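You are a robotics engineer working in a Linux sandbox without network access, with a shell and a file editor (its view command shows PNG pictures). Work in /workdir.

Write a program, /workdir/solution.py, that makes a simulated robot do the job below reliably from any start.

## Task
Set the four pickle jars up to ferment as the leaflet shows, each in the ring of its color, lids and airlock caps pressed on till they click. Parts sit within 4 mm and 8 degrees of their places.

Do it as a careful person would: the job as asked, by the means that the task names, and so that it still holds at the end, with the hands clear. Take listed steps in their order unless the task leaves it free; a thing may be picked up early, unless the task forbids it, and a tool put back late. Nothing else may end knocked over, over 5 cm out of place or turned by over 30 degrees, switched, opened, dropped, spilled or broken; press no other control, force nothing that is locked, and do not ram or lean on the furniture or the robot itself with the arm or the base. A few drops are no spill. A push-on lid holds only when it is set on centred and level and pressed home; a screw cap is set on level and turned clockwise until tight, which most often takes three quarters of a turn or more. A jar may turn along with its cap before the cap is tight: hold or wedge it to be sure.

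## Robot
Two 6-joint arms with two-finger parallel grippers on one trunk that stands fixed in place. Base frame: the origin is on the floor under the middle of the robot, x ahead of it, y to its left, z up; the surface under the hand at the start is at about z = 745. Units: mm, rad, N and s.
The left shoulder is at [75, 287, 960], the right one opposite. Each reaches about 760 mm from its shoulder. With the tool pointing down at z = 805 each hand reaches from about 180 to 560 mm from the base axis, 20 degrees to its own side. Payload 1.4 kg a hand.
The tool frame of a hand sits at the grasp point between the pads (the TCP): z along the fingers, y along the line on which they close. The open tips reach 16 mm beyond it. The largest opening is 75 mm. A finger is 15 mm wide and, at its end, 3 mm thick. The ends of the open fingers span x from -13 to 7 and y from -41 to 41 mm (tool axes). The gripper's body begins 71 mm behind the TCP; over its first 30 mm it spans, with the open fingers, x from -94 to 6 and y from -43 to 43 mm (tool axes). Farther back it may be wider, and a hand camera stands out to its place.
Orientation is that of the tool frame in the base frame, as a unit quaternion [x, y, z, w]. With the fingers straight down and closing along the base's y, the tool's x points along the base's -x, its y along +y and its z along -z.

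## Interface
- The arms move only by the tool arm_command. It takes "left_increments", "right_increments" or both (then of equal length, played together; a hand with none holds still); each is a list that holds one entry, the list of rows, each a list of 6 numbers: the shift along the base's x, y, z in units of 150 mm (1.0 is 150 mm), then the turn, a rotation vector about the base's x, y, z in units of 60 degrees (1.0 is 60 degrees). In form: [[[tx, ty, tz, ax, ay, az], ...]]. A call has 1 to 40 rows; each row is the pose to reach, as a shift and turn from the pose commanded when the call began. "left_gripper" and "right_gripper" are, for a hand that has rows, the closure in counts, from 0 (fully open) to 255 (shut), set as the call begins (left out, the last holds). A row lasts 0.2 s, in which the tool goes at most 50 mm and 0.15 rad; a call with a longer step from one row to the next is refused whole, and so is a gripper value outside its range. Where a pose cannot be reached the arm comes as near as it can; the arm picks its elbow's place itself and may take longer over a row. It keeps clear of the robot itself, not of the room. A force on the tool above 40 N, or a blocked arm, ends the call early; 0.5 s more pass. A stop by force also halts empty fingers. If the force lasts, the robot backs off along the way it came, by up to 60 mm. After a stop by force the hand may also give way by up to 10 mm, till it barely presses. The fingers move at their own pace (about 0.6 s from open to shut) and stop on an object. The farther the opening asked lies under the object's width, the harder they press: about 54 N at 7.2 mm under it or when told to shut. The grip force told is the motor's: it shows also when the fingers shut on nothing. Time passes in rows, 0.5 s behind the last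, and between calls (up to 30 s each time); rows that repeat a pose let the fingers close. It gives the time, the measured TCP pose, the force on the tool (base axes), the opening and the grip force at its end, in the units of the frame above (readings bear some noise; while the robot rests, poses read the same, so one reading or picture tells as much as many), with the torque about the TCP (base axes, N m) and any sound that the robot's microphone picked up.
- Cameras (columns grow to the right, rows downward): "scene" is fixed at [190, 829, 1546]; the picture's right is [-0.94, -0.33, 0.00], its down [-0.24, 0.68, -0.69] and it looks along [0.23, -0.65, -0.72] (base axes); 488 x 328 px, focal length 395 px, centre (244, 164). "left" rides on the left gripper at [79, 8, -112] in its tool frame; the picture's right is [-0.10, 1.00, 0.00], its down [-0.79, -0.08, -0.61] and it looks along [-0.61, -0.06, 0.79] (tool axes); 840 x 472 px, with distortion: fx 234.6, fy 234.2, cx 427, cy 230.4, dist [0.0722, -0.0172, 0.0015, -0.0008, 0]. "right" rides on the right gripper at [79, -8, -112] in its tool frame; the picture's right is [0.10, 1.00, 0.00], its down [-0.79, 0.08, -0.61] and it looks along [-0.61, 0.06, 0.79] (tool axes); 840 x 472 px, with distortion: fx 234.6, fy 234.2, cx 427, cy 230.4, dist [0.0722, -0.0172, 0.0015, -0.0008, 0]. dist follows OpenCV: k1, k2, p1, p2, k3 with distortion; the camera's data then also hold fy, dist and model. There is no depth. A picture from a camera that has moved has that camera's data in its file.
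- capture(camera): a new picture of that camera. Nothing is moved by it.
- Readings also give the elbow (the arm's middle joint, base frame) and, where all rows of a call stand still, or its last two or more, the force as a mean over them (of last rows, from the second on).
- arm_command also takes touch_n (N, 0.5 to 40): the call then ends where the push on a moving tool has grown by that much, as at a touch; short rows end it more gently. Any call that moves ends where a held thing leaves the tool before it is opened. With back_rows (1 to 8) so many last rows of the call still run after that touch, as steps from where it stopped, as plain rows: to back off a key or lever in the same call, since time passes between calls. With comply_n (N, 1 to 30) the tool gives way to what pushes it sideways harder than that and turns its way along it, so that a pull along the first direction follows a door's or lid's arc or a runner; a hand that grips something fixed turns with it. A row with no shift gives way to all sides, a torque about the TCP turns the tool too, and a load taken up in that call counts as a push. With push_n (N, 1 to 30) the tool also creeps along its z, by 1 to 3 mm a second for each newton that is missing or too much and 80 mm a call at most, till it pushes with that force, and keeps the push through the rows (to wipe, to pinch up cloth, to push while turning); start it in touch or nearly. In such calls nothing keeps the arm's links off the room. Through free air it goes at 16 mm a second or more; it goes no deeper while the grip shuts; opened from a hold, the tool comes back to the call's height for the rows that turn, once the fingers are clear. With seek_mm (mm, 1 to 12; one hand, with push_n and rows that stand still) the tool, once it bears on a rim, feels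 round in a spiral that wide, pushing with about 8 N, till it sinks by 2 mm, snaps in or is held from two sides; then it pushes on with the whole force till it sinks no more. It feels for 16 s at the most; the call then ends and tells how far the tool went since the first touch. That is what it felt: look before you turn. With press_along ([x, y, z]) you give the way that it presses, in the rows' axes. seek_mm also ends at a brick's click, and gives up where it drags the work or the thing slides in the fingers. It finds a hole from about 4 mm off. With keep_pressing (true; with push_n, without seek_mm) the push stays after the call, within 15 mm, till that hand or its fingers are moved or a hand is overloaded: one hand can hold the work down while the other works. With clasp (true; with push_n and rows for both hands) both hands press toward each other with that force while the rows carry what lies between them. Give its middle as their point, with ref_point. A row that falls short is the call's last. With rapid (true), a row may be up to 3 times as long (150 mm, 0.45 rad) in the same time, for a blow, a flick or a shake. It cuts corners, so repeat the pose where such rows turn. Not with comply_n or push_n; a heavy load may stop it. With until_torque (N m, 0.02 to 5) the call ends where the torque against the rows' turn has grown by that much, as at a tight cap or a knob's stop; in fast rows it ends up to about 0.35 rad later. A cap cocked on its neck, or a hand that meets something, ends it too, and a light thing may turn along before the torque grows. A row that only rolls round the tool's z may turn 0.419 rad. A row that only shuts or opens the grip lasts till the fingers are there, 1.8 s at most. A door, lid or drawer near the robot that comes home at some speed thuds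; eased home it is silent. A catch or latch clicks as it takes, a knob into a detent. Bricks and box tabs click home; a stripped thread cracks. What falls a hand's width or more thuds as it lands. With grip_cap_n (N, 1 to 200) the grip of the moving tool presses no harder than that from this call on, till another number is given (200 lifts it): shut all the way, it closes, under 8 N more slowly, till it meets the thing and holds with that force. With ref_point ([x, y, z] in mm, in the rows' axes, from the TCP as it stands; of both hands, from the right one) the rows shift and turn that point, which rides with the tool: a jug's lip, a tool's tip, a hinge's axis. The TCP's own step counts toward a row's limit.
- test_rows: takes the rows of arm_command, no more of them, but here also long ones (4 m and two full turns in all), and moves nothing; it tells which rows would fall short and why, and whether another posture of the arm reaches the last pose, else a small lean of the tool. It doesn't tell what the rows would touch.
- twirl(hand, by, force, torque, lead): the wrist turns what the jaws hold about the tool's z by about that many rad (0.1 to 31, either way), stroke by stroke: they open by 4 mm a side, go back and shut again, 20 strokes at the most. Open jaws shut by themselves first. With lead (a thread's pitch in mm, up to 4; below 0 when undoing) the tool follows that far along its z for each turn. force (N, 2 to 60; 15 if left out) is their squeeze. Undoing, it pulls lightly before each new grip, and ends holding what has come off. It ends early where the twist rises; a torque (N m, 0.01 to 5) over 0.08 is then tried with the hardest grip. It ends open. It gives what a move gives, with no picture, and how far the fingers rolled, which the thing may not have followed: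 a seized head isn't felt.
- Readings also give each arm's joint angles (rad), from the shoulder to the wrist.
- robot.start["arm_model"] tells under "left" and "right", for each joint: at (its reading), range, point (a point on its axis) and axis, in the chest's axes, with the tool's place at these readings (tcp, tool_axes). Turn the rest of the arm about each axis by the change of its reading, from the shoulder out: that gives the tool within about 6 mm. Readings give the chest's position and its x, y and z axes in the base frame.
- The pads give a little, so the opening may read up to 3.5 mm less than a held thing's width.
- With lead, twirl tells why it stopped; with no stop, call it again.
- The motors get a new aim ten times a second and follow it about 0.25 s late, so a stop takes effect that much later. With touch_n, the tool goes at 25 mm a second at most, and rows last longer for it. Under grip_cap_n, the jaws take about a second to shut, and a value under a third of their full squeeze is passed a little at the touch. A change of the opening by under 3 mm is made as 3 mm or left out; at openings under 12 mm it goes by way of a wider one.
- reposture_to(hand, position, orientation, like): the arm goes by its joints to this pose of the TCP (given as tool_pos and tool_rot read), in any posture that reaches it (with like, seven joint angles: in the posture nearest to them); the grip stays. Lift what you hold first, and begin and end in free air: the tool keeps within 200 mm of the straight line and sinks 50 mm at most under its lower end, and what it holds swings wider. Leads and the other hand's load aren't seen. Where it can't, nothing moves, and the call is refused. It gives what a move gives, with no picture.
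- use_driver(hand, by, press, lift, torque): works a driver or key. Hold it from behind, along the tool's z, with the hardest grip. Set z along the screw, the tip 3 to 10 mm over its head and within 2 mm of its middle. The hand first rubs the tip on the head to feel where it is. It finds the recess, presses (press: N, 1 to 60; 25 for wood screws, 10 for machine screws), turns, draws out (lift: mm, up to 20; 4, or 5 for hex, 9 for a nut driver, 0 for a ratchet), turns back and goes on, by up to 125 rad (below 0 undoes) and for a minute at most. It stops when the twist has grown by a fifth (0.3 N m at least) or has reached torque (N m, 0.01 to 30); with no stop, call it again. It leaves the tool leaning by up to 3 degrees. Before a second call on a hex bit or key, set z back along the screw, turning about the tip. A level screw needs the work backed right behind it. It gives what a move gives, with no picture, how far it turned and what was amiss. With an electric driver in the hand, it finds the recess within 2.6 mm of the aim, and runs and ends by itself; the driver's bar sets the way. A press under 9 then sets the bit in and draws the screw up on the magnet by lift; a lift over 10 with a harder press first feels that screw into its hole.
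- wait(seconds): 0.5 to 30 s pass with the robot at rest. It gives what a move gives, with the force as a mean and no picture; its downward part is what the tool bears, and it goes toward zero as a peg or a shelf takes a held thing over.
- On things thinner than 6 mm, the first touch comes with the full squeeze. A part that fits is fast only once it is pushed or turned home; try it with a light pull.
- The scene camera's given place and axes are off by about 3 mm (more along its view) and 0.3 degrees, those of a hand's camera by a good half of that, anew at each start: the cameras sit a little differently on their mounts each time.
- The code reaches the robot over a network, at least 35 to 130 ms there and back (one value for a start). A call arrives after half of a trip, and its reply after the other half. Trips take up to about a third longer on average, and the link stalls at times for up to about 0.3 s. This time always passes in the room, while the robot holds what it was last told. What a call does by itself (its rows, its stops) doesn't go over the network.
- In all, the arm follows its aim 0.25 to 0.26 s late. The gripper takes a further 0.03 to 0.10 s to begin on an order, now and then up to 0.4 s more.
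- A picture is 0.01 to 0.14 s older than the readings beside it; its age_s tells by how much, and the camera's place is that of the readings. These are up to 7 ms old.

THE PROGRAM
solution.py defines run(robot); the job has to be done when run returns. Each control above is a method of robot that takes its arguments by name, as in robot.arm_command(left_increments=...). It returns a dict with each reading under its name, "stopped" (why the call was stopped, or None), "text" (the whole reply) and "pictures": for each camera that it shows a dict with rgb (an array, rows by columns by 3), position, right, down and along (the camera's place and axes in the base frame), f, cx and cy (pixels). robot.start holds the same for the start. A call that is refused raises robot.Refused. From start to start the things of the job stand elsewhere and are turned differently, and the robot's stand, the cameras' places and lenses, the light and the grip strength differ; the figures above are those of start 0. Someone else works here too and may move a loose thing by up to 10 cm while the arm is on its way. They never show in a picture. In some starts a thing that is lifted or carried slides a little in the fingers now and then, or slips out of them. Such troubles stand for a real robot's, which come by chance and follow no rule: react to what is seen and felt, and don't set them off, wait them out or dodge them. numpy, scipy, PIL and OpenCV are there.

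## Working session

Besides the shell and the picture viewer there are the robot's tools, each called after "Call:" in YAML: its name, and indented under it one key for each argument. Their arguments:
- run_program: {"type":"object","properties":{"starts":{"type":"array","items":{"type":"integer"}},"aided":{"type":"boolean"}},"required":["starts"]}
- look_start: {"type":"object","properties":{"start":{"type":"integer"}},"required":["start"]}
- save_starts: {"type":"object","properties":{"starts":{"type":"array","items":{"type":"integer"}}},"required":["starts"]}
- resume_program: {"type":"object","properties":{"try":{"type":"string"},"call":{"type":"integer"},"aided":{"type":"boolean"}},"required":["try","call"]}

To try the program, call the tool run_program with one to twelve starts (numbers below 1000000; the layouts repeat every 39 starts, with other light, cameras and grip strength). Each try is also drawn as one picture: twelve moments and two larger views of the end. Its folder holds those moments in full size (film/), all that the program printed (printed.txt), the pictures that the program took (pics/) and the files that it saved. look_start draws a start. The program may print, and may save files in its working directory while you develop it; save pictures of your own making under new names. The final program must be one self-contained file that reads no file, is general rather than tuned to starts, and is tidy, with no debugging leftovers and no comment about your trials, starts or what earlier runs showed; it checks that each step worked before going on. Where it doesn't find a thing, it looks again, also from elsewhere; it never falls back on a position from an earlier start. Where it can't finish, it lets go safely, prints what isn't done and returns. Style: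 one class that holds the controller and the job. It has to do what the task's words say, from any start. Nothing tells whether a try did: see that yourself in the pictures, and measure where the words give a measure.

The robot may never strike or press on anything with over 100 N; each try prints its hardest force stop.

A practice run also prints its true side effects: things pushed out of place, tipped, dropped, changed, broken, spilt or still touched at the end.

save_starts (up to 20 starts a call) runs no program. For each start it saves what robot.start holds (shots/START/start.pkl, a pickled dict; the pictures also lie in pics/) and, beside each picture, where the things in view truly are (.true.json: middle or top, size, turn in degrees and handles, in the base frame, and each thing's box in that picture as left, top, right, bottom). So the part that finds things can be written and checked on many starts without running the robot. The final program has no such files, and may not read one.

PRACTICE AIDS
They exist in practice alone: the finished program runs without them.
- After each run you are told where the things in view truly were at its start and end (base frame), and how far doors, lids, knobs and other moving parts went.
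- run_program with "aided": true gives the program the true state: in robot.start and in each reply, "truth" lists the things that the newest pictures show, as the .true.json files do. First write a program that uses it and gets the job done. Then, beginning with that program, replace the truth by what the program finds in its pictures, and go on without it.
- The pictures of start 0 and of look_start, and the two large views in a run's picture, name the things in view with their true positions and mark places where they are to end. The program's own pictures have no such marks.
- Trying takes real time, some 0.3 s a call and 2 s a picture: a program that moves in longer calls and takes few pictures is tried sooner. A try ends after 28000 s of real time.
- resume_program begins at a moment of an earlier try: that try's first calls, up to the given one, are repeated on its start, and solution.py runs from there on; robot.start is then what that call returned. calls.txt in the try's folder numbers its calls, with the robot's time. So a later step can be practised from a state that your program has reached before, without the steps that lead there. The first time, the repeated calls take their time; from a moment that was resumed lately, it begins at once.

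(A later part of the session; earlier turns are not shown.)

```bash
cd /workdir && cat src/00_head* src/10_geo* src/20_calib*
```

```text
"""Sets up the fermenting kit: jars into their rings, then weights, lids, airlocks and caps.

Lengths are in mm and angles in rad. A pose is a pair (position, rotation matrix). Every part is a
body of revolution, placed by the middle of its underside (foot) and the direction of its axis.
"""
import contextlib
import functools
import itertools
from types import SimpleNamespace as Record

import cv2
import numpy as np
from scipy import linalg, ndimage, sparse
from scipy.spatial.transform import Rotation

# ---------------------------------------------------------------------------------- geometry

TABLE, BOARD = 745.0, 755.0
UP = np.array([0.0, 0.0, 1.0])
SIDE = {"left": 1, "right": -1}
Q_MIN = np.array([-2.583, -1.536, 0.45, -1.536, 0.035, -2.059])
Q_MAX = np.array([3.019, 2.059, 3.054, 1.536, 3.107, 2.059])
UPPER_ARM, FOREARM, WRIST_LINK = 264.0, np.array([245.0, 0.0, 60.0]), 74.0
WRIST_TO_TCP = np.array([44.0, 0.0, 166.3])


def copy_of(record, **changes):
    return Record(**{**vars(record), **changes})


def norm(v):
    return np.linalg.norm(v, axis=-1)


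def unit(v):
    return np.asarray(v, float) / np.maximum(norm(v), 1e-9)[..., None]


def turn(axis, angle):
    """Rotation matrices about a coordinate axis (0, 1 or 2)."""
    i, j = (axis + 1) % 3, (axis + 2) % 3
    m = np.zeros(np.shape(angle) + (3, 3))
    m[..., axis, axis] = 1
    m[..., i, i] = m[..., j, j] = np.cos(angle)
    m[..., j, i] = np.sin(angle)
    m[..., i, j] = -m[..., j, i]
    return m


SPINS = turn(2, np.radians(np.arange(0, 360, 10)))


def rot(vector):
    return Rotation.from_rotvec(vector).as_matrix()


def rotvec(matrix):
    return Rotation.from_matrix(matrix).as_rotvec()


def apply(matrix, vector):
    return (matrix @ np.asarray(vector, float)[..., None])[..., 0]


def angle_between(a, b):
    return np.arctan2(norm(np.cross(a, b)), np.sum(a * b, axis=-1))


def align(a, b):
    """The smallest rotation that takes direction a to direction b."""
    return rot(unit(np.cross(a, b) + [1e-12, 0, 0]) * angle_between(a, b))


def tool_down(yaw, pitch, bank=0.0):
    """The tool pointing down, then leaned toward the heading yaw by pitch and sideways by bank."""
    return turn(2, yaw) @ turn(1, -np.asarray(pitch)) @ turn(0, bank) @ np.diag([-1.0, 1.0, -1.0])


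def arm_base(hand):
    return np.array([60.0, 300.0 * SIDE[hand], 960.0])


def chain(hand, q):
    """Shoulder, elbow, wrist pitch joint, wrist centre, TCP and tool rotation for joint angles."""
    side, q = SIDE[hand], np.asarray(q)
    r = turn(2, -side * q[..., 0])
    shoulder = arm_base(hand) + 20 * r[..., 0]
    r = r @ turn(1, q[..., 1])
    elbow = shoulder + UPPER_ARM * r[..., 2]
    r = r @ turn(1, q[..., 2] - np.pi / 2)
    knuckle = elbow + r @ FOREARM
    r = r @ turn(1, q[..., 3])
    wrist = knuckle + WRIST_LINK * r[..., 0]
    r = r @ turn(2, side * (q[..., 4] - np.pi / 2)) @ turn(0, -side * q[..., 5]) @ turn(1, np.pi / 2)
    return shoulder, elbow, knuckle, wrist, wrist + r @ WRIST_TO_TCP, r


def forward(hand, q):
    return chain(hand, q)[4:]


def inverse(hand, p, r):
    """Joint angles for tool poses, elbow up; NaN where a pose is out of reach."""
    side, length = SIDE[hand], norm(FOREARM)
    w = p - r @ WRIST_TO_TCP - arm_base(hand)
    heading = np.arctan2(w[..., 1], w[..., 0])
    local = turn(2, -heading) @ r @ turn(1, -np.pi / 2)
    yaw = np.arcsin(np.clip(local[..., 1, 0], -1, 1))
    pitch = np.pi / 2 - np.arctan2(local[..., 0, 0], -local[..., 2, 0])
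    rest = turn(2, -yaw) @ turn(1, -pitch) @ local
    roll = np.arctan2(rest[..., 2, 1], rest[..., 1, 1])
    out = np.hypot(w[..., 0], w[..., 1]) - 20 - WRIST_LINK * np.cos(pitch)
    up = w[..., 2] + WRIST_LINK * np.sin(pitch)
    cos = (out**2 + up**2 - UPPER_ARM**2 - length**2) / (2 * UPPER_ARM * length)
    bend = np.arccos(np.where(np.abs(cos) <= 1, cos, np.nan))
    shoulder = np.arctan2(out, up) - np.arctan2(length * np.sin(bend), UPPER_ARM + length * cos)
    elbow = bend + np.arctan2(FOREARM[2], FOREARM[0])
    return np.stack([-side * heading, shoulder, elbow, pitch - shoulder - elbow + np.pi / 2,
                     side * yaw + np.pi / 2, -side * roll], -1)


def joint_room(q):
    """The least distance of any joint from its limits; negative where there is no solution."""
    return np.nan_to_num(np.minimum(q - Q_MIN, Q_MAX - q).min(-1), nan=-1.0)


def jacobian(hand, q):
    """Tool shift (mm) and turn (rad) for each radian of each joint."""
    p, r = forward(hand, q + np.vstack([np.zeros(6), 1e-5 * np.eye(6)]))
    return np.hstack([p[1:] - p[0], rotvec(r[1:] @ r[0].T)]).T / 1e-5


def project(view, points):
    """Pixels and depths of points in a hand camera's picture."""
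    local = (points - view.position) @ view.rotation
    depth = np.maximum(local[..., 2], 1e-3)
    x, y = local[..., 0] / depth, local[..., 1] / depth
    k1, k2, p1, p2 = view.dist[:4]
    r2 = np.minimum(x * x + y * y, 3.9)
    radial = 1 + r2 * (k1 + k2 * r2)
    u = x * radial + 2 * p1 * x * y + p2 * (r2 + 2 * x * x)
    v = y * radial + p1 * (r2 + 2 * y * y) + 2 * p2 * x * y
    return np.stack([u, v], -1) * view.focal + view.centre, np.where(r2 < 3.9, local[..., 2], -1.0)


def unproject(view, pixels):
    """Normalised image coordinates of pixels."""
    matrix = np.array([[view.focal[0], 0, view.centre[0]], [0, view.focal[1], view.centre[1]], [0, 0, 1]])
    stop = (cv2.TERM_CRITERIA_COUNT, 30, 0)
    pixels = np.asarray(pixels, float).reshape(-1, 1, 2)
    return cv2.undistortPointsIter(pixels, matrix, view.dist, None, None, stop)[:, 0]


# ------------------------------------------------------------------------------- calibration
# An arm's error model holds, in this order: the joints' zero offsets, their sag under gravity,
# and the shift and turn of the camera on its mount and of the arm on its stand.

STIFFNESS = np.array([80.0, 80.0, 80.0, 10.0, 10.0, 10.0])
BACKLASH = np.array([0.0024, 0.0014, 0.0007, 0.001, 0.0022, 0.0015])
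ERROR_MEAN = np.r_[0, 0.003, 0.006, 0.005, 0, 0, 0, 0.0008, 0, 0.005, 0.015, 0,
                   -0.7, 0.3, -1.5, 0, 0, 0, 0, 0, -4, 0, -0.02, 0]
ERROR_SPREAD = np.r_[0.018, 0.009, 0.011, 0.04, 0.03, 0.05, 1e-6, 0.0005, 0.0008, 0.003, 0.007, 1e-6,
                     1.5, 1.3, 1.8, 0.003, 0.003, 0.001, 1.2, 0.7, 2.5, 0.004, 0.009, 0.001]
NO_ERROR = 0 * ERROR_MEAN
VIEW_SPREAD = np.array([0.35] * 3 + [0.0012] * 3)


def tool_and_arm_torques(hand, q):
    """Rough torques (N m) on each joint from a newton that bears on the tool, and from the arm's own weight."""
    steps = np.asarray(q)[..., None, :] + np.vstack([np.zeros(6), 1e-4 * np.eye(6)])
    shoulder, elbow, knuckle, wrist, tool, r = chain(hand, steps)
    masses = 0.5 * shoulder + 1.2 * elbow + 0.7 * knuckle + 1.35 * wrist + 63 * r[..., 2]
    energy = np.array([tool, 9.81 * masses])[..., 2] / 1000
    return (energy[..., :1] - energy[..., 1:]) / 1e-4


def gravity_torque(hand, q):
    return tool_and_arm_torques(hand, q)[1]


def sag(hand, q):
    """How far each joint gives for a newton that bears down on the tool."""
    return tool_and_arm_torques(hand, q)[0] / STIFFNESS


def joint_error(hand, error, q, lag):
    return error[:6] + error[6:12] * gravity_torque(hand, q) - BACKLASH * np.tanh(lag / 0.005)


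def true_chain(hand, error, q, lag=0.0):
    """Where the joints and the tool truly are when the motors read q and trail their command by lag."""
    *points, r = chain(hand, q + joint_error(hand, error, q, lag))
    stand = rot(error[21:24])
    return *(arm_base(hand) + error[18:21] + (np.array(points) - arm_base(hand)) @ stand.T), stand @ r


def true_pose(hand, error, q, lag=0.0):
    return true_chain(hand, error, q, lag)[4:]


def motor_angles(hand, error, p, r):
    """The motor readings at which the tool truly has these poses."""
    stand = rot(error[21:24]).T
    q = inverse(hand, arm_base(hand) + apply(stand, p - arm_base(hand) - error[18:21]), stand @ r)
    return q - joint_error(hand, error, q - error[:6], 0.0)


def camera_pose(view, error):
    """A picture's true camera pose, from the pose that the readings gave for it."""
    p0, r0 = forward(view.hand, view.q)
    p, r = true_pose(view.hand, error, view.q, view.lag)
    return (p + r @ (r0.T @ (view.told[0] - p0) + error[12:15]),
            r @ rot(error[15:18]) @ r0.T @ view.told[1])


def feature_tracks(views):
    """Texture points seen in three or more views: view index, point index, image coordinates."""
    sift = cv2.SIFT_create(1500, contrastThreshold=0.015, enable_precise_upscale=True)
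    places, looks = [], []
    for view in views:
        keys, look = sift.detectAndCompute(cv2.cvtColor(view.rgb, cv2.COLOR_RGB2GRAY), view.free)
        places.append(unproject(view, [key.pt for key in keys]))
        looks.append(np.sqrt(look / look.sum(1, keepdims=True)))
    first = np.cumsum([0] + [len(p) for p in places])
    links = []
    for i, j in itertools.combinations(range(len(views)), 2):
        alike = looks[i] @ looks[j].T
        a, b = np.arange(len(alike)), alike.argmax(1)
        mutual, best = alike.argmax(0)[b] == a, alike[a, b]
        alike[a, b] = 0
        a = np.flatnonzero(mutual & (1 - best < 0.64 * (1 - alike.max(1))))
        if len(a) >= 20:
            inlier = cv2.findEssentialMat(places[i][a], places[j][b[a]], np.eye(3), cv2.USAC_MAGSAC,
                                          0.999, 1 / views[i].focal[0])[1]
            if inlier is not None and inlier.sum() >= 20:
                a = a[inlier[:, 0] > 0]
                links.append(np.c_[first[i] + a, first[j] + b[a]])
    links = np.vstack(links)
    graph = sparse.coo_matrix((np.ones(len(links)), links.T), (first[-1], first[-1]))
    track = sparse.csgraph.connected_components(graph, directed=False)[1]
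    owner = np.repeat(np.arange(len(views)), np.diff(first))
    size = np.bincount(track)
    distinct = np.bincount(np.unique(np.c_[track, owner], axis=0)[:, 0])
    keep = ((size >= 3) & (size == distinct))[track]
    return owner[keep], np.unique(track[keep], return_inverse=True)[1], np.vstack(places)[keep]


def sum_by(index, values, count):
    total = np.zeros((count,) + values.shape[1:])
    np.add.at(total, index, values)
    return total


def error_slope(view, error):
    """How a picture's camera shifts and turns with each figure of its arm's error model."""
    p, r = camera_pose(view, error)
    nudged = [camera_pose(view, error + step) for step in 1e-6 * np.eye(len(error))]
    slope = np.array([np.r_[p1 - p, rotvec(r1 @ r.T)] for p1, r1 in nudged]).T / 1e-6
    return np.hstack([slope, 0 * slope] if view.hand == "left" else [0 * slope, slope])


def calibrate(views):
    """Bundle adjustment of both arms' error models over pictures of the still room.

    Corrects the views. Returns the models, a root of their covariance, the texture points and
    the median miss in pixels.
    """
    seen_by, point, seen_at = feature_tracks(views)
    count, n, size = point.max() + 1, len(views), len(ERROR_MEAN)
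    mean = np.r_[ERROR_MEAN, ERROR_MEAN, np.zeros(6 * n)]
    spread = np.r_[ERROR_SPREAD, ERROR_SPREAD, np.tile(VIEW_SPREAD, n)]
    state = mean.copy()
    errors = {"left": state[:size], "right": state[size:2 * size]}
    gain = views[0].focal[0] / (1 + np.sum(seen_at**2, 1))**0.25

    def cameras():
        positions, rotations, slope = [], [], np.zeros((6 * n, len(state)))
        slope[:, 2 * size:] = np.eye(6 * n)
        for k, view in enumerate(views):
            error, slack = errors[view.hand], state[2 * size + 6 * k:][:6]
            p, r = camera_pose(view, error)
            slope[6 * k:6 * k + 6, :2 * size] = error_slope(view, error)
            positions.append(p + slack[:3])
            rotations.append(rot(slack[3:]) @ r)
        return np.array(positions)[seen_by], np.array(rotations)[seen_by], slope

    for step, scale in enumerate([30, 20, 12, 8, 5, 3, 3, 2, 2, 1.5, 1.5, 1.5, 1.5, 1.5]):
        origin, axes, slope = cameras()
        if step in (0, 3, 6):
            ray = unit(apply(axes, np.c_[seen_at, np.ones(len(point))]))
            across = np.eye(3) - ray[:, :, None] * ray[:, None, :]
            points = apply(np.linalg.pinv(sum_by(point, across, count)), sum_by(point, apply(across, origin), count))
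        arm = points[point] - origin
        local = apply(axes.transpose(0, 2, 1), arm)
        depth = np.maximum(local[:, 2:], 20)
        miss = (local[:, :2] / depth - seen_at) * gain[:, None]
        weight = (local[:, 2] > 20) / (1 + (norm(miss) / scale)**2) / 0.5
        by_local = np.concatenate([np.broadcast_to(np.eye(2), (len(point), 2, 2)),
                                   -(local[:, :2] / depth)[..., None]], 2)
        by_point = (by_local * (gain * weight / depth[:, 0])[:, None, None]) @ axes.transpose(0, 2, 1)
        by_camera = np.concatenate([-by_point, np.cross(by_point, arm[:, None])], 2)
        residual = miss * weight[:, None]
        point_h = sum_by(point, by_point.transpose(0, 2, 1) @ by_point, count)
        point_g = sum_by(point, apply(by_point.transpose(0, 2, 1), residual), count)
        point_h += np.eye(3) / (30 + 0.3 * norm(points - [400, 0, 900]))[:, None, None]**2
        mixed = np.zeros((n, 6, count, 3))
        mixed[seen_by, :, point] = by_camera.transpose(0, 2, 1) @ by_point
        point_inverse = np.linalg.inv(point_h)
        reduce = np.einsum("aipj,pjk->aipk", mixed, point_inverse).reshape(6 * n, -1)
        mixed = mixed.reshape(6 * n, -1)
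        h = sparse.block_diag(list(sum_by(seen_by, by_camera.transpose(0, 2, 1) @ by_camera, n))).toarray()
        g = sum_by(seen_by, apply(by_camera.transpose(0, 2, 1), residual), n).ravel()
        h, g, slope = h - reduce @ mixed.T, g - reduce @ point_g.ravel(), slope * spread
        covariance = np.linalg.inv(slope.T @ h @ slope + np.eye(len(state)))
        change = -covariance @ (slope.T @ g + (state - mean) / spread)
        state += change * spread
        points -= apply(point_inverse, point_g + (mixed.T @ slope @ change).reshape(-1, 3))
    sound = np.bincount(point, norm(miss) < 1, count) >= 3
    for view, slack in zip(views, state[2 * size:].reshape(-1, 6)):
        p, r = camera_pose(view, errors[view.hand])
        view.position, view.rotation = p + slack[:3], rot(slack[3:]) @ r
    doubt = spread[:2 * size, None] * np.linalg.cholesky(covariance[:2 * size, :2 * size])
    return Record(errors=errors, doubt=doubt, points=points[sound], miss=np.median(norm(miss)))
```

```bash
cd /workdir && cat src/30_shapes* src/40_fit*
```

```text
# ------------------------------------------------------------------------------------ shapes
# A block is an upright prism with rounded corners and perhaps a bore: its middle x and y, half
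# sides, corner radius, bore radius, low and high. Blocks take up room. Convex solids, given by
# 14 planes (outward normal and offset), hide what lies behind them. Circles (x, y, radius,
# height) and walls (blocks) show as edges in a picture. All are in the thing's own frame.


def drum(radius, low, high, bore=-1e4, at=(0, 0)):
    return (*at, 0, 0, radius, bore, low, high)


def box(x, y, z):
    return (np.mean(x), np.mean(y), np.ptp(x) / 2, np.ptp(y) / 2, 0, -1e4, min(z), max(z))


def drum_solids(drums):
    around = np.arange(12) * np.pi / 6
    normals = np.c_[np.cos(around), np.sin(around)]
    planes = np.zeros((len(drums), 14, 4))
    planes[:, :12, :2] = normals
    planes[:, :12, 3] = -drums[:, :2] @ normals.T - 0.966 * drums[:, 4:5]
    planes[:, 12:, 2] = [-1, 1]
    planes[:, 12:, 3] = drums[:, 6:] * [1, -1]
    return planes


def shape(blocks, opaque=(), circles=(), walls=(), top=None):
    """The figures of a kind of thing; extent and span are its reach from its foot and its middle."""
    blocks = np.array(blocks, float)
    reach, height = norm(np.abs(blocks[:, :2]) + blocks[:, 2:4]) + blocks[:, 4], blocks[:, 7].max()
    corners = np.array([(-1, -1, 1), (1, -1, 1), (1, 1, 1), (-1, 1, 1)]) * top if top else np.zeros((0, 3))
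    return Record(blocks=blocks, solids=drum_solids(np.reshape(opaque, (-1, 8))), walls=np.reshape(walls, (-1, 8)),
                  circles=[(0, 0, *circle)[-4:] for circle in circles], corners=corners, height=height,
                  radius=blocks[:, 4].max(), extent=np.hypot(reach.max(), np.abs(blocks[:, 6:]).max()),
                  span=np.hypot(reach.max(), height / 2))


RING_PLACES = {"green": (-50, 50), "orange": (50, 50), "purple": (-50, -50), "yellow": (50, -50)}
RINGS = [drum(38.8, 15, 35, 32, at) for at in RING_PLACES.values()]
SOCKETS = [drum(13.6, 10, 30, at=(x, -95)) for x in (-105, -35, 35, 105)]
PLANK = box((-140, 140), (-135, 135), (0, 10))
SHAPES = {
    "caddy": shape(RINGS + [box((-100, 100), (-100, 100), (0, 15))], RINGS,
                   [(*at, 38.8, height) for at in RING_PLACES.values() for height in (15.2, 35)], RINGS),
    "board": shape([PLANK], top=(140, 135, 10)),
    "rack": shape(SOCKETS + [PLANK], SOCKETS,
                  [(*socket[:2], *circle) for socket in SOCKETS for circle in ((13.6, 10.5), (13.6, 30), (5, 30))],
                  SOCKETS, (140, 135, 10)),
    "jar": shape([drum(30, 0, 66), drum(30, 66, 85, 27), drum(26, 85, 98, 24)], [drum(27.4, 0, 65.5)],
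                 [(30, 2), (27.5, 65.5), (25.5, 98)], [drum(29.5, 3, 78), drum(25.7, 88, 97)]),
    "weight": shape([drum(22, 0, 8), drum(7.5, 8, 26)], [drum(21.7, 0.4, 7.7), drum(7.3, 8, 23.3)],
                    [(21.7, 0.4), (21.8, 7.7), (7.6, 23.3)], [drum(21.8, 0, 8), drum(7.3, 9, 23)]),
    "lid": shape([drum(30, 0, 13), drum(12.7, 13, 26)], [drum(29.6, 0, 13), drum(12.4, 13, 26)],
                 [(29.6, 0), (30, 13), (12.4, 13.3), (12.6, 26)], [drum(30, 0, 13), drum(12.6, 13, 26)]),
    "airlock": shape([drum(4.5, 0, 18), drum(15, 18, 60)], [],
                     [(14.7, 60), (13.6, 18.6), (8.9, 49.3)],
                     [drum(14.8, 20, 59), drum(9, 26, 48)] + 3 * [drum(4.7, 0, 15)]),
    "cap": shape([drum(18, 0, 12)], [drum(17.5, 0.6, 11.4)],
                 [(17.7, 0.6), (17.5, 11.4), (15.3, 0.3)], [drum(17.6, 0, 11.7)]),
}
PARTS = ("jar", "weight", "lid", "airlock", "cap")
SEATS = {"jar": 15, "weight": 67, "lid": 88, "airlock": 8, "cap": 59}
VENTED_LID = copy_of(
    SHAPES["lid"], span=55,
    circles=SHAPES["lid"].circles + [(*rest, z + SEATS["airlock"]) for *rest, z in SHAPES["airlock"].circles],
    walls=np.vstack([SHAPES["lid"].walls, SHAPES["airlock"].walls + np.repeat([0, SEATS["airlock"]], [6, 2])]))


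def thing_at(kind, p, r=np.eye(3), **more):
    """A thing of a kind, with its foot at p and its axis along the z of rotation r."""
    return Record(kind=kind, shape=SHAPES[kind], p=np.array(p, float), r=r, seated=kind not in PARTS,
                  doubts=0, **more)


def obstacle(blocks, p=np.zeros(3), r=np.eye(3), kind="obstacle"):
    return Record(kind=kind, shape=shape(blocks), p=p, r=r)


def distance(points, thing, limit=70.0):
    """The signed distance of points from a thing, up to the limit."""
    blocks, result = thing.shape.blocks, np.full(len(points), limit)
    reach = blocks[:, 2:4] + blocks[:, 4:5]
    low = np.r_[(blocks[:, :2] - reach).min(0), blocks[:, 6].min()] - limit
    high = np.r_[(blocks[:, :2] + reach).max(0), blocks[:, 7].max()] + limit
    x, y, z = thing.r.T @ points.T - (thing.r.T @ thing.p)[:, None]
    near = np.flatnonzero((z < high[2]) & (x > low[0]) & (x < high[0]) & (y > low[1]) & (y < high[1]) & (z > low[2]))
    x, y, z = x[near], y[near], z[near]
    for at_x, at_y, half_x, half_y, radius, bore, bottom, top in blocks:
        out = corner(np.abs(x - at_x) - half_x, np.abs(y - at_y) - half_y)
        gap = corner(np.maximum(out - radius, bore - out), np.maximum(bottom - z, z - top))
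        result[near] = np.minimum(result[near], gap)
    return result


def corner(a, b):
    """The signed distance from the corner of two square faces, given the distances from each."""
    return np.sqrt(np.maximum(a, 0)**2 + np.maximum(b, 0)**2) + np.minimum(np.maximum(a, b), 0)


def rim_points(kind):
    """Points round the edges and walls of a part, in its own frame."""
    a = np.arange(10) * np.pi / 5
    return np.vstack([np.c_[radius * np.cos(a), radius * np.sin(a), np.full(10, height)]
                      for *_, radius, _, low, high in SHAPES[kind].blocks
                      for height in np.linspace(low, high, 2 + int((high - low) / 25))])


def placed(solids, p, r):
    normals = solids[..., :3] @ r.T
    return np.concatenate([normals, solids[..., 3:] - normals @ p[:, None]], -1)


def blocked(origin, points, solids):
    """Which points are hidden from the origin by any of the solids."""
    rays, planes = np.float32(points - origin), solids.transpose(1, 0, 2)
    start = np.float32(planes[..., :3] @ origin + planes[..., 3])
    rise = np.float32(planes[..., :3]) @ rays.T
    cross = -start[..., None] / np.where(np.abs(rise) < 1e-9, 1e-9, rise)
    enter = np.where(rise <= -1e-9, cross, 0).max(0)
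    leave = np.where(rise > -1e-9, cross, 1).min(0)
    return (enter < np.minimum(leave, 1)).any(0)


# The hand is made of lofts: stacks of rectangles (z, x from, x to, y from, y to) in the tool frame.

FINGER = np.array([(16, -4, 4, 0, 2.5), (0, -13, 5, 0, 5.5), (-20, -31, 6, 0, 12), (-38, -56, 6, 0, 18),
                   (-52, -90, 6, 0, 24), (-71, -90, 6, 0, 27)])
CAMERA = np.array([79.0, 0.0, -112.0])


def hand_lofts(hand, opening):
    """The camera, its stalk, the gripper's neck and body, and the two fingers."""
    y, finger = 8 * SIDE[hand], FINGER + [0, 0, 0, opening / 2, opening / 2]
    return [np.array(loft, float) for loft in (
        [(-109, 74, 97, y - 10, y + 10), (-132, 74, 97, y - 10, y + 10)],
        [(-120, -16, 74, y - 6, y + 6), (-132, -16, 74, y - 6, y + 6)],
        [(-90, -98, -16, -30, 30), (-190, -74, -16, -30, 30)],
        [(-59, -94, 6, -43, 43), (-90, -94, 6, -46, 46)],
        finger, finger[:, [0, 1, 2, 4, 3]] * [1, 1, 1, -1, -1])]


def loft_solids(lofts, grow):
    near, far = np.vstack([loft[:-1] for loft in lofts]), np.vstack([loft[1:] for loft in lofts])
    slope, sign = (far - near)[:, 1:] / (far - near)[:, :1], np.array([-1, 1, -1, 1])
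    planes = np.zeros((len(near), 6, 4))
    planes[:, range(6), [0, 0, 1, 1, 2, 2]] = [*sign, 1, -1]
    planes[:, :4, 2] = -sign * slope
    planes[:, :, 3] = np.c_[-sign * (near[:, 1:] - slope * near[:, :1]), -near[:, 0], far[:, 0]] - grow
    return planes[:, np.arange(14) % 6]


@functools.cache
def hand_points(hand, opening):
    """Points on the hand's skin, closest together at the fingertips."""
    points = []
    for loft in hand_lofts(hand, opening):
        levels = [z for z in (16, 11, 6, 0, -6, -13, -20, -29, -38, -120, -155) if loft[-1, 0] < z < loft[0, 0]]
        for z in {*levels, *loft[:, 0]}:
            x0, x1, y0, y1 = (np.interp(-z, -loft[:, 0], column) for column in loft.T[1:])
            step = min(9 + (16 - z) / 4, 26)
            xs, ys = (np.linspace(a, b, 1 + int(np.ceil((b - a) / step))) for a, b in ((x0, x1), (y0, y1)))
            points += [(x, y, z) for x in xs for y in ys if x in (x0, x1) or y in (y0, y1)]
    return np.array(points)


def links(hand, error, q):
    """The arm's links as rods: their ends and radii."""
    shoulder, elbow, knuckle, wrist = true_chain(hand, error, q)[:4]
    across = unit(np.cross(elbow - shoulder, knuckle - elbow))
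    motor = wrist + 80 * unit(np.cross(wrist - knuckle, across))
    return [(shoulder, elbow, 45), (elbow, knuckle, 42), (knuckle, wrist, 40), (wrist, motor, 36)]


def arm_points(hand, error, q, opening, load):
    """Points of the arm, hand and load (tool frame) at each set of angles, and each one's radius."""
    p, r = true_pose(hand, error, q)
    skin = np.vstack([hand_points(hand, round(opening)), load])
    points, radii = [p[:, None] + skin @ r.transpose(0, 2, 1)], [np.clip(-skin[:, 2] / 25 - 0.5, 0, 4)]
    shares = [0.8, 1], np.arange(1, 8) / 7, [0.5, 1], [0.5, 1]
    for (start, end, radius), share in zip(links(hand, error, q), shares):
        points.append(start[:, None] + (end - start)[:, None] * np.array(share)[:, None])
        radii.append(np.full(len(share), radius))
    return np.concatenate(points, 1), np.concatenate(radii)


def hand_blocks(hand, opening):
    return [box((min(a[1], b[1]), max(a[2], b[2])), (min(a[3], b[3]), max(a[4], b[4])), (a[0], b[0]))
            for loft in hand_lofts(hand, opening) for a, b in zip(loft, loft[1:])]


def arm_obstacles(arm, q, opening, kinds=("obstacle", "keep-out")):
    """The hand and the links of an arm at these motor angles: as they are, and as the motors have them."""
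    models = [(kind, NO_ERROR if kind == "keep-out" else arm.error) for kind in kinds]
    hands = [obstacle(hand_blocks(arm.hand, opening), *true_pose(arm.hand, error, q), kind) for kind, error in models]
    return hands + [obstacle([drum(radius, -radius, norm(end - start) + radius)], start, align(UP, end - start), kind)
                    for kind, error in models for start, end, radius in links(arm.hand, error, q)]


BODY = [obstacle([box((-80, 165), (-450, 450), (830, 892)), drum(30, 890, 1700)]
                 + [drum(62, 890, 1000, at=arm_base(hand)[:2]) for hand in SIDE], kind=kind)
        for kind in ("obstacle", "keep-out")]


# --------------------------------------------------------------------------- contour fitting
# A thing is a record with its kind, its foot p and its rotation r, whose z is its axis. A twist
# is a shift and a turn about the thing's middle.

SMALL = ("weight", "cap")
VIEW_SLACK = np.array([0.6] * 3 + [0.003] * 3)


def middle(thing):
    return thing.p + thing.r[:, 2] * thing.shape.height / 2


def twisted(thing, twist):
    centre, r = middle(thing), rot(twist[3:])
    return copy_of(thing, p=centre + twist[:3] + r @ (thing.p - centre), r=r @ thing.r)


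def move_to(thing, pose):
    thing.p, thing.r = pose.p, pose.r


def outline(thing, eye):
    """Points on a thing's edges as seen from the eye, each with the step to its neighbour."""
    figure, eye = thing.shape, thing.r.T @ (eye - thing.p)
    points, steps = [], []
    for x, y, radius, height in figure.circles:
        count = int(12 + 1.2 * radius)
        a = np.arange(count) * 2 * np.pi / count
        points.append(np.c_[x + radius * np.cos(a), y + radius * np.sin(a), np.full(count, height)])
        steps.append(np.c_[-np.sin(a), np.cos(a), 0 * a] * 2 * np.pi * radius / count)
    for x, y, _, _, radius, _, low, high in figure.walls:
        count = max(2, int((high - low) / 3))
        half = np.arccos(min(1, radius / np.hypot(eye[0] - x, eye[1] - y)))
        for a in np.arctan2(eye[1] - y, eye[0] - x) + np.array([-half, half]):
            heights = low + (high - low) * (np.arange(count) + 0.5) / count
            points.append(np.c_[np.tile([x + radius * np.cos(a), y + radius * np.sin(a)], (count, 1)), heights])
            steps.append(np.tile(UP * (high - low) / count, (count, 1)))
    for start, end in zip(figure.corners, np.roll(figure.corners, 1, 0)):
        points.append(np.linspace(start, end, 42)[1:-1])
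        steps.append(np.tile((end - start) / 41, (40, 1)))
    points, steps = np.vstack(points), np.vstack(steps)
    shown = ~blocked(eye, points, figure.solids + [0, 0, 0, 0.2])
    return points[shown] @ thing.r.T + thing.p, steps[shown] @ thing.r.T


def edge_marks(thing, view, reach, solids):
    """The picture's edges within reach (mm) across the thing's outline, or None if out of view.

    For each outline point: how its place across the edge (px) changes with a twist, the offsets
    and strengths of the edges near it, and its weight.
    """
    points, steps = outline(thing, view.position)
    pixels, depth = project(view, points)
    keep = (depth > 40) & ((pixels > 3) & (pixels < view.size - 4)).all(1)
    if keep.sum() >= 8:
        keep[keep] = ~blocked(view.position, points[keep], solids)
    if keep.sum() < 8:
        return None
    points, steps, pixels = points[keep], steps[keep], pixels[keep]
    slope = (project(view, points[:, None] + 0.1 * np.eye(3))[0] - pixels[:, None]) / 0.1
    along = apply(slope.transpose(0, 2, 1), steps)
    tangent = unit(along)
    normal = tangent[:, ::-1] * [1, -1]
    shift = apply(slope, normal)
    width = int(min(4 + reach * np.median(norm(shift)), 40))
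    offsets = np.arange(-width - 1, width + 1.1, 0.5, dtype=np.float32)
    profile = np.float32(0)
    for side in (-1.3, 0, 1.3):
        grid = ((pixels + side * tangent)[:, None] + offsets[:, None] * normal[:, None]).astype(np.float32)
        profile = profile + cv2.remap(view.smooth, grid, None, cv2.INTER_LINEAR, borderMode=cv2.BORDER_REPLICATE)
    step = np.sqrt((profile[:, 3:] - profile[:, :-3])**2 @ np.ones(3, np.float32)) / 4.5
    left, mid, right = step[:, :-2], step[:, 1:-1], step[:, 2:]
    peak = np.where((mid > left) & (mid >= right), mid, 0)
    where = offsets[2:-3] + 0.25 + 0.25 * (left - right) / np.minimum(left - 2 * mid + right, -1e-6)
    own, weight = np.ones_like(peak), np.minimum(norm(along) / 3, 1)
    spin = np.cross(points - middle(thing), shift)
    if thing.kind in PARTS:
        # Edges of a rare direction count more.
        rare = ((normal @ normal.T)**8 @ weight + 2)**-0.5
        weight = weight * rare * weight.sum() / (weight @ rare)
    if thing.kind in SMALL:
        # Its edges have its tint on one side, and its apparent size is too rough to tell its distance.
        tint = np.pad(tints(thing.tint)[colour_code(profile / 3)], ((0, 0), (2, 1)), "edge")
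        own = np.minimum(0.2 + 1.3 * np.maximum(tint[:, :-8], tint[:, 8:]), 1)
        sight = unit(middle(thing) - view.position)
        shift = shift - np.outer(shift @ sight, sight)
    order = np.argsort(-peak * own, 1)[:, :int(2 + width / 2)]
    peak, where, own = (np.take_along_axis(each, order, 1) for each in (peak, where, own))
    level = 5 + 0.15 * peak[:, :1]
    return Record(slope=np.hstack([shift, spin]), where=where * (peak > 0), weight=weight, width=width,
                  strength=own * peak**2 / (peak**2 + level**2), pixels=pixels, view=view)


def edge_support(marks, offsets, blur):
    """How well offsets (px, one row for each outline point) are backed by edges: 0 to 1."""
    best = 0
    for where, strength in zip(marks.where.T[..., None], marks.strength.T[..., None]):
        best = np.maximum(best, strength * np.exp((offsets - where)**2 * (-0.5 / blur**2)))
    return best


def search_twist(marks, spread, random):
    """The twist that puts most of the outline on edges, by a narrowing random search."""
    width = max(m.width for m in marks) + 4
    grid = np.arange(-width, width + 0.1, 0.5, dtype=np.float32)
    slope = np.float32(np.vstack([m.slope for m in marks]) @ spread)
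    weight = np.float32(np.concatenate([m.weight for m in marks]))
    rows = np.arange(len(slope), dtype=np.int32)[:, None] * len(grid)
    size = spread.shape[1]
    best, cloud = np.zeros((1, size)), random.normal(size=(1200, size))
    for blur, keep, shrink in ((1.8, 30, 0.35), (1.3, 12, 0.15), (0.9, 6, 0.06), (0.9, 1, 0)):
        table = np.vstack([edge_support(m, grid[None], blur) for m in marks])
        cloud = np.vstack([best, cloud], dtype=np.float32)
        cell = np.clip(slope @ (2 * cloud.T) + (2 * width + 0.5), 0, len(grid) - 1).astype(np.int32)
        score = weight @ table.take(rows + cell) / weight.sum() - 0.004 * np.sum(cloud**2, 1)
        best = cloud[np.argsort(-score)[:keep]]
        cloud = np.repeat(best, 480 // keep, 0) + shrink * random.normal(size=(480 // keep * keep, size))
    return spread @ best[0]


def camera_design(marks, thing):
    """How the outline's offsets change with a shift and a turn of the camera."""
    shift, spin = marks.slope[:, :3], marks.slope[:, 3:]
    return -np.hstack([shift, spin + np.cross(middle(thing) - marks.view.position, shift)])


def cover(thing, view, others):
    """The solids of the hands, and of those other things that may hide this one in a view."""
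    sight, solids = middle(thing) - view.position, [view.hands]
    for other in others:
        offset = middle(other) - view.position
        aside = offset - sight * np.clip(offset @ sight / (sight @ sight), 0, 1)
        if other is not thing and norm(aside) < other.shape.span + thing.shape.span:
            solids.append(placed(other.shape.solids, other.p, other.r))
    return np.concatenate(solids)


def all_marks(thing, views, reach, others):
    """The edges near a thing's outline in each view that shows it past the hands and other things."""
    marks = [edge_marks(thing, view, reach, cover(thing, view, others)) for view in views]
    return [m for m in marks if m is not None]


def support(marks):
    """The share of an outline that lies on edges, and how much outline there is."""
    total = sum(m.weight.sum() for m in marks)
    return sum(m.weight @ edge_support(m, np.zeros((1, 1)), 0.9)[:, 0] for m in marks) / (total + 1), total


def spread_of(thing, shift, lift, tilt):
    """Twists for a unit normal: shifts sideways and up (mm), and a part's tilts or a base's turn (rad)."""
    turns = thing.r[:, :2] if thing.kind in PARTS else thing.r[:, 2:]
    return linalg.block_diag(np.diag([shift, shift, lift]), tilt * turns)


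def search(thing, views, spread, others):
    """The thing moved, within about twice the spread, to where its outline fits best."""
    reach = 2.5 * (np.abs(spread[:3]).max() + np.abs(spread[3:]).max() * thing.shape.height / 2)
    marks = all_marks(thing, views, reach, others)
    return twisted(thing, search_twist(marks, spread, np.random.default_rng(0))) if marks else thing


def register(view, things, others):
    """Shifts a view's camera to where the outlines of some things fit best."""
    marks = [copy_of(each, slope=camera_design(each, thing))
             for thing in things for each in all_marks(thing, [view], 5, others)]
    if marks:
        shift = search_twist(marks, 1.5 * np.eye(6, 3), np.random.default_rng(0))[:3]
        view.position, view.hands = view.position + shift, placed(view.hands, shift, np.eye(3))


def adjust(things, spreads, views, others, priors=None, calibration=None):
    """Robust least squares on the poses of things and the slack of the views, in place.

    Each thing is drawn to its prior pose within its spread. With a calibration, the arms' error
    models are corrected as well. Returns each thing's support.
    """
    shared = len(calibration.doubt) if calibration else 0
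    slacks = [np.c_[error_slope(view, calibration.errors[view.hand]) @ calibration.doubt, np.diag(VIEW_SPREAD)]
              if calibration else np.diag(VIEW_SLACK) for view in views]
    own = [np.r_[:shared, shared + 6 * k:shared + 6 * k + 6] for k in range(len(views))]
    first = np.cumsum([shared + 6 * len(views)] + [spread.shape[1] for spread in spreads])
    prior, groups = np.zeros(first[-1]), []
    for thing, spread, at, old in zip(things, spreads, first, priors or things):
        back = np.r_[middle(old) - middle(thing), rotvec(align(thing.r[:, 2], old.r[:, 2]))]
        prior[at:at + spread.shape[1]] = np.linalg.lstsq(spread, back)[0]
        for marks in all_marks(thing, views, 2, others + things):
            k = next(k for k, view in enumerate(views) if view is marks.view)
            groups.append((marks, np.r_[own[k], at:at + spread.shape[1]],
                           np.hstack([camera_design(marks, thing) @ slacks[k], marks.slope @ spread])))
    state = np.zeros(len(prior))
    for blur in (1.5, 1.2, 1.0, 0.8, 0.7, 0.7):
        h, g = np.eye(len(state)), prior.copy()
        for marks, index, design in groups:
            near = np.exp(-0.5 * (((design @ state[index])[:, None] - marks.where) / blur)**2) * marks.strength
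            total = near.sum(1)
            weight = marks.weight * total / (total + 0.25) / (0.6 + blur)**2
            h[np.ix_(index, index)] += design.T @ (design * weight[:, None])
            g[index] += design.T @ (weight * (near * marks.where).sum(1) / (total + 1e-9))
        state = np.linalg.solve(h, g)
    for view, slack, index in zip(views, slacks, own):
        change = slack @ state[index]
        view.position, view.rotation = view.position + change[:3], rot(change[3:]) @ view.rotation
    for thing, spread, at in zip(things, spreads, first):
        move_to(thing, twisted(thing, spread @ state[at:at + spread.shape[1]]))
    if calibration:
        for error, change in zip(calibration.errors.values(), np.split(calibration.doubt @ state[:shared], 2)):
            error += change
    return [support(all_marks(thing, views, 1, others + things)) for thing in things]
```

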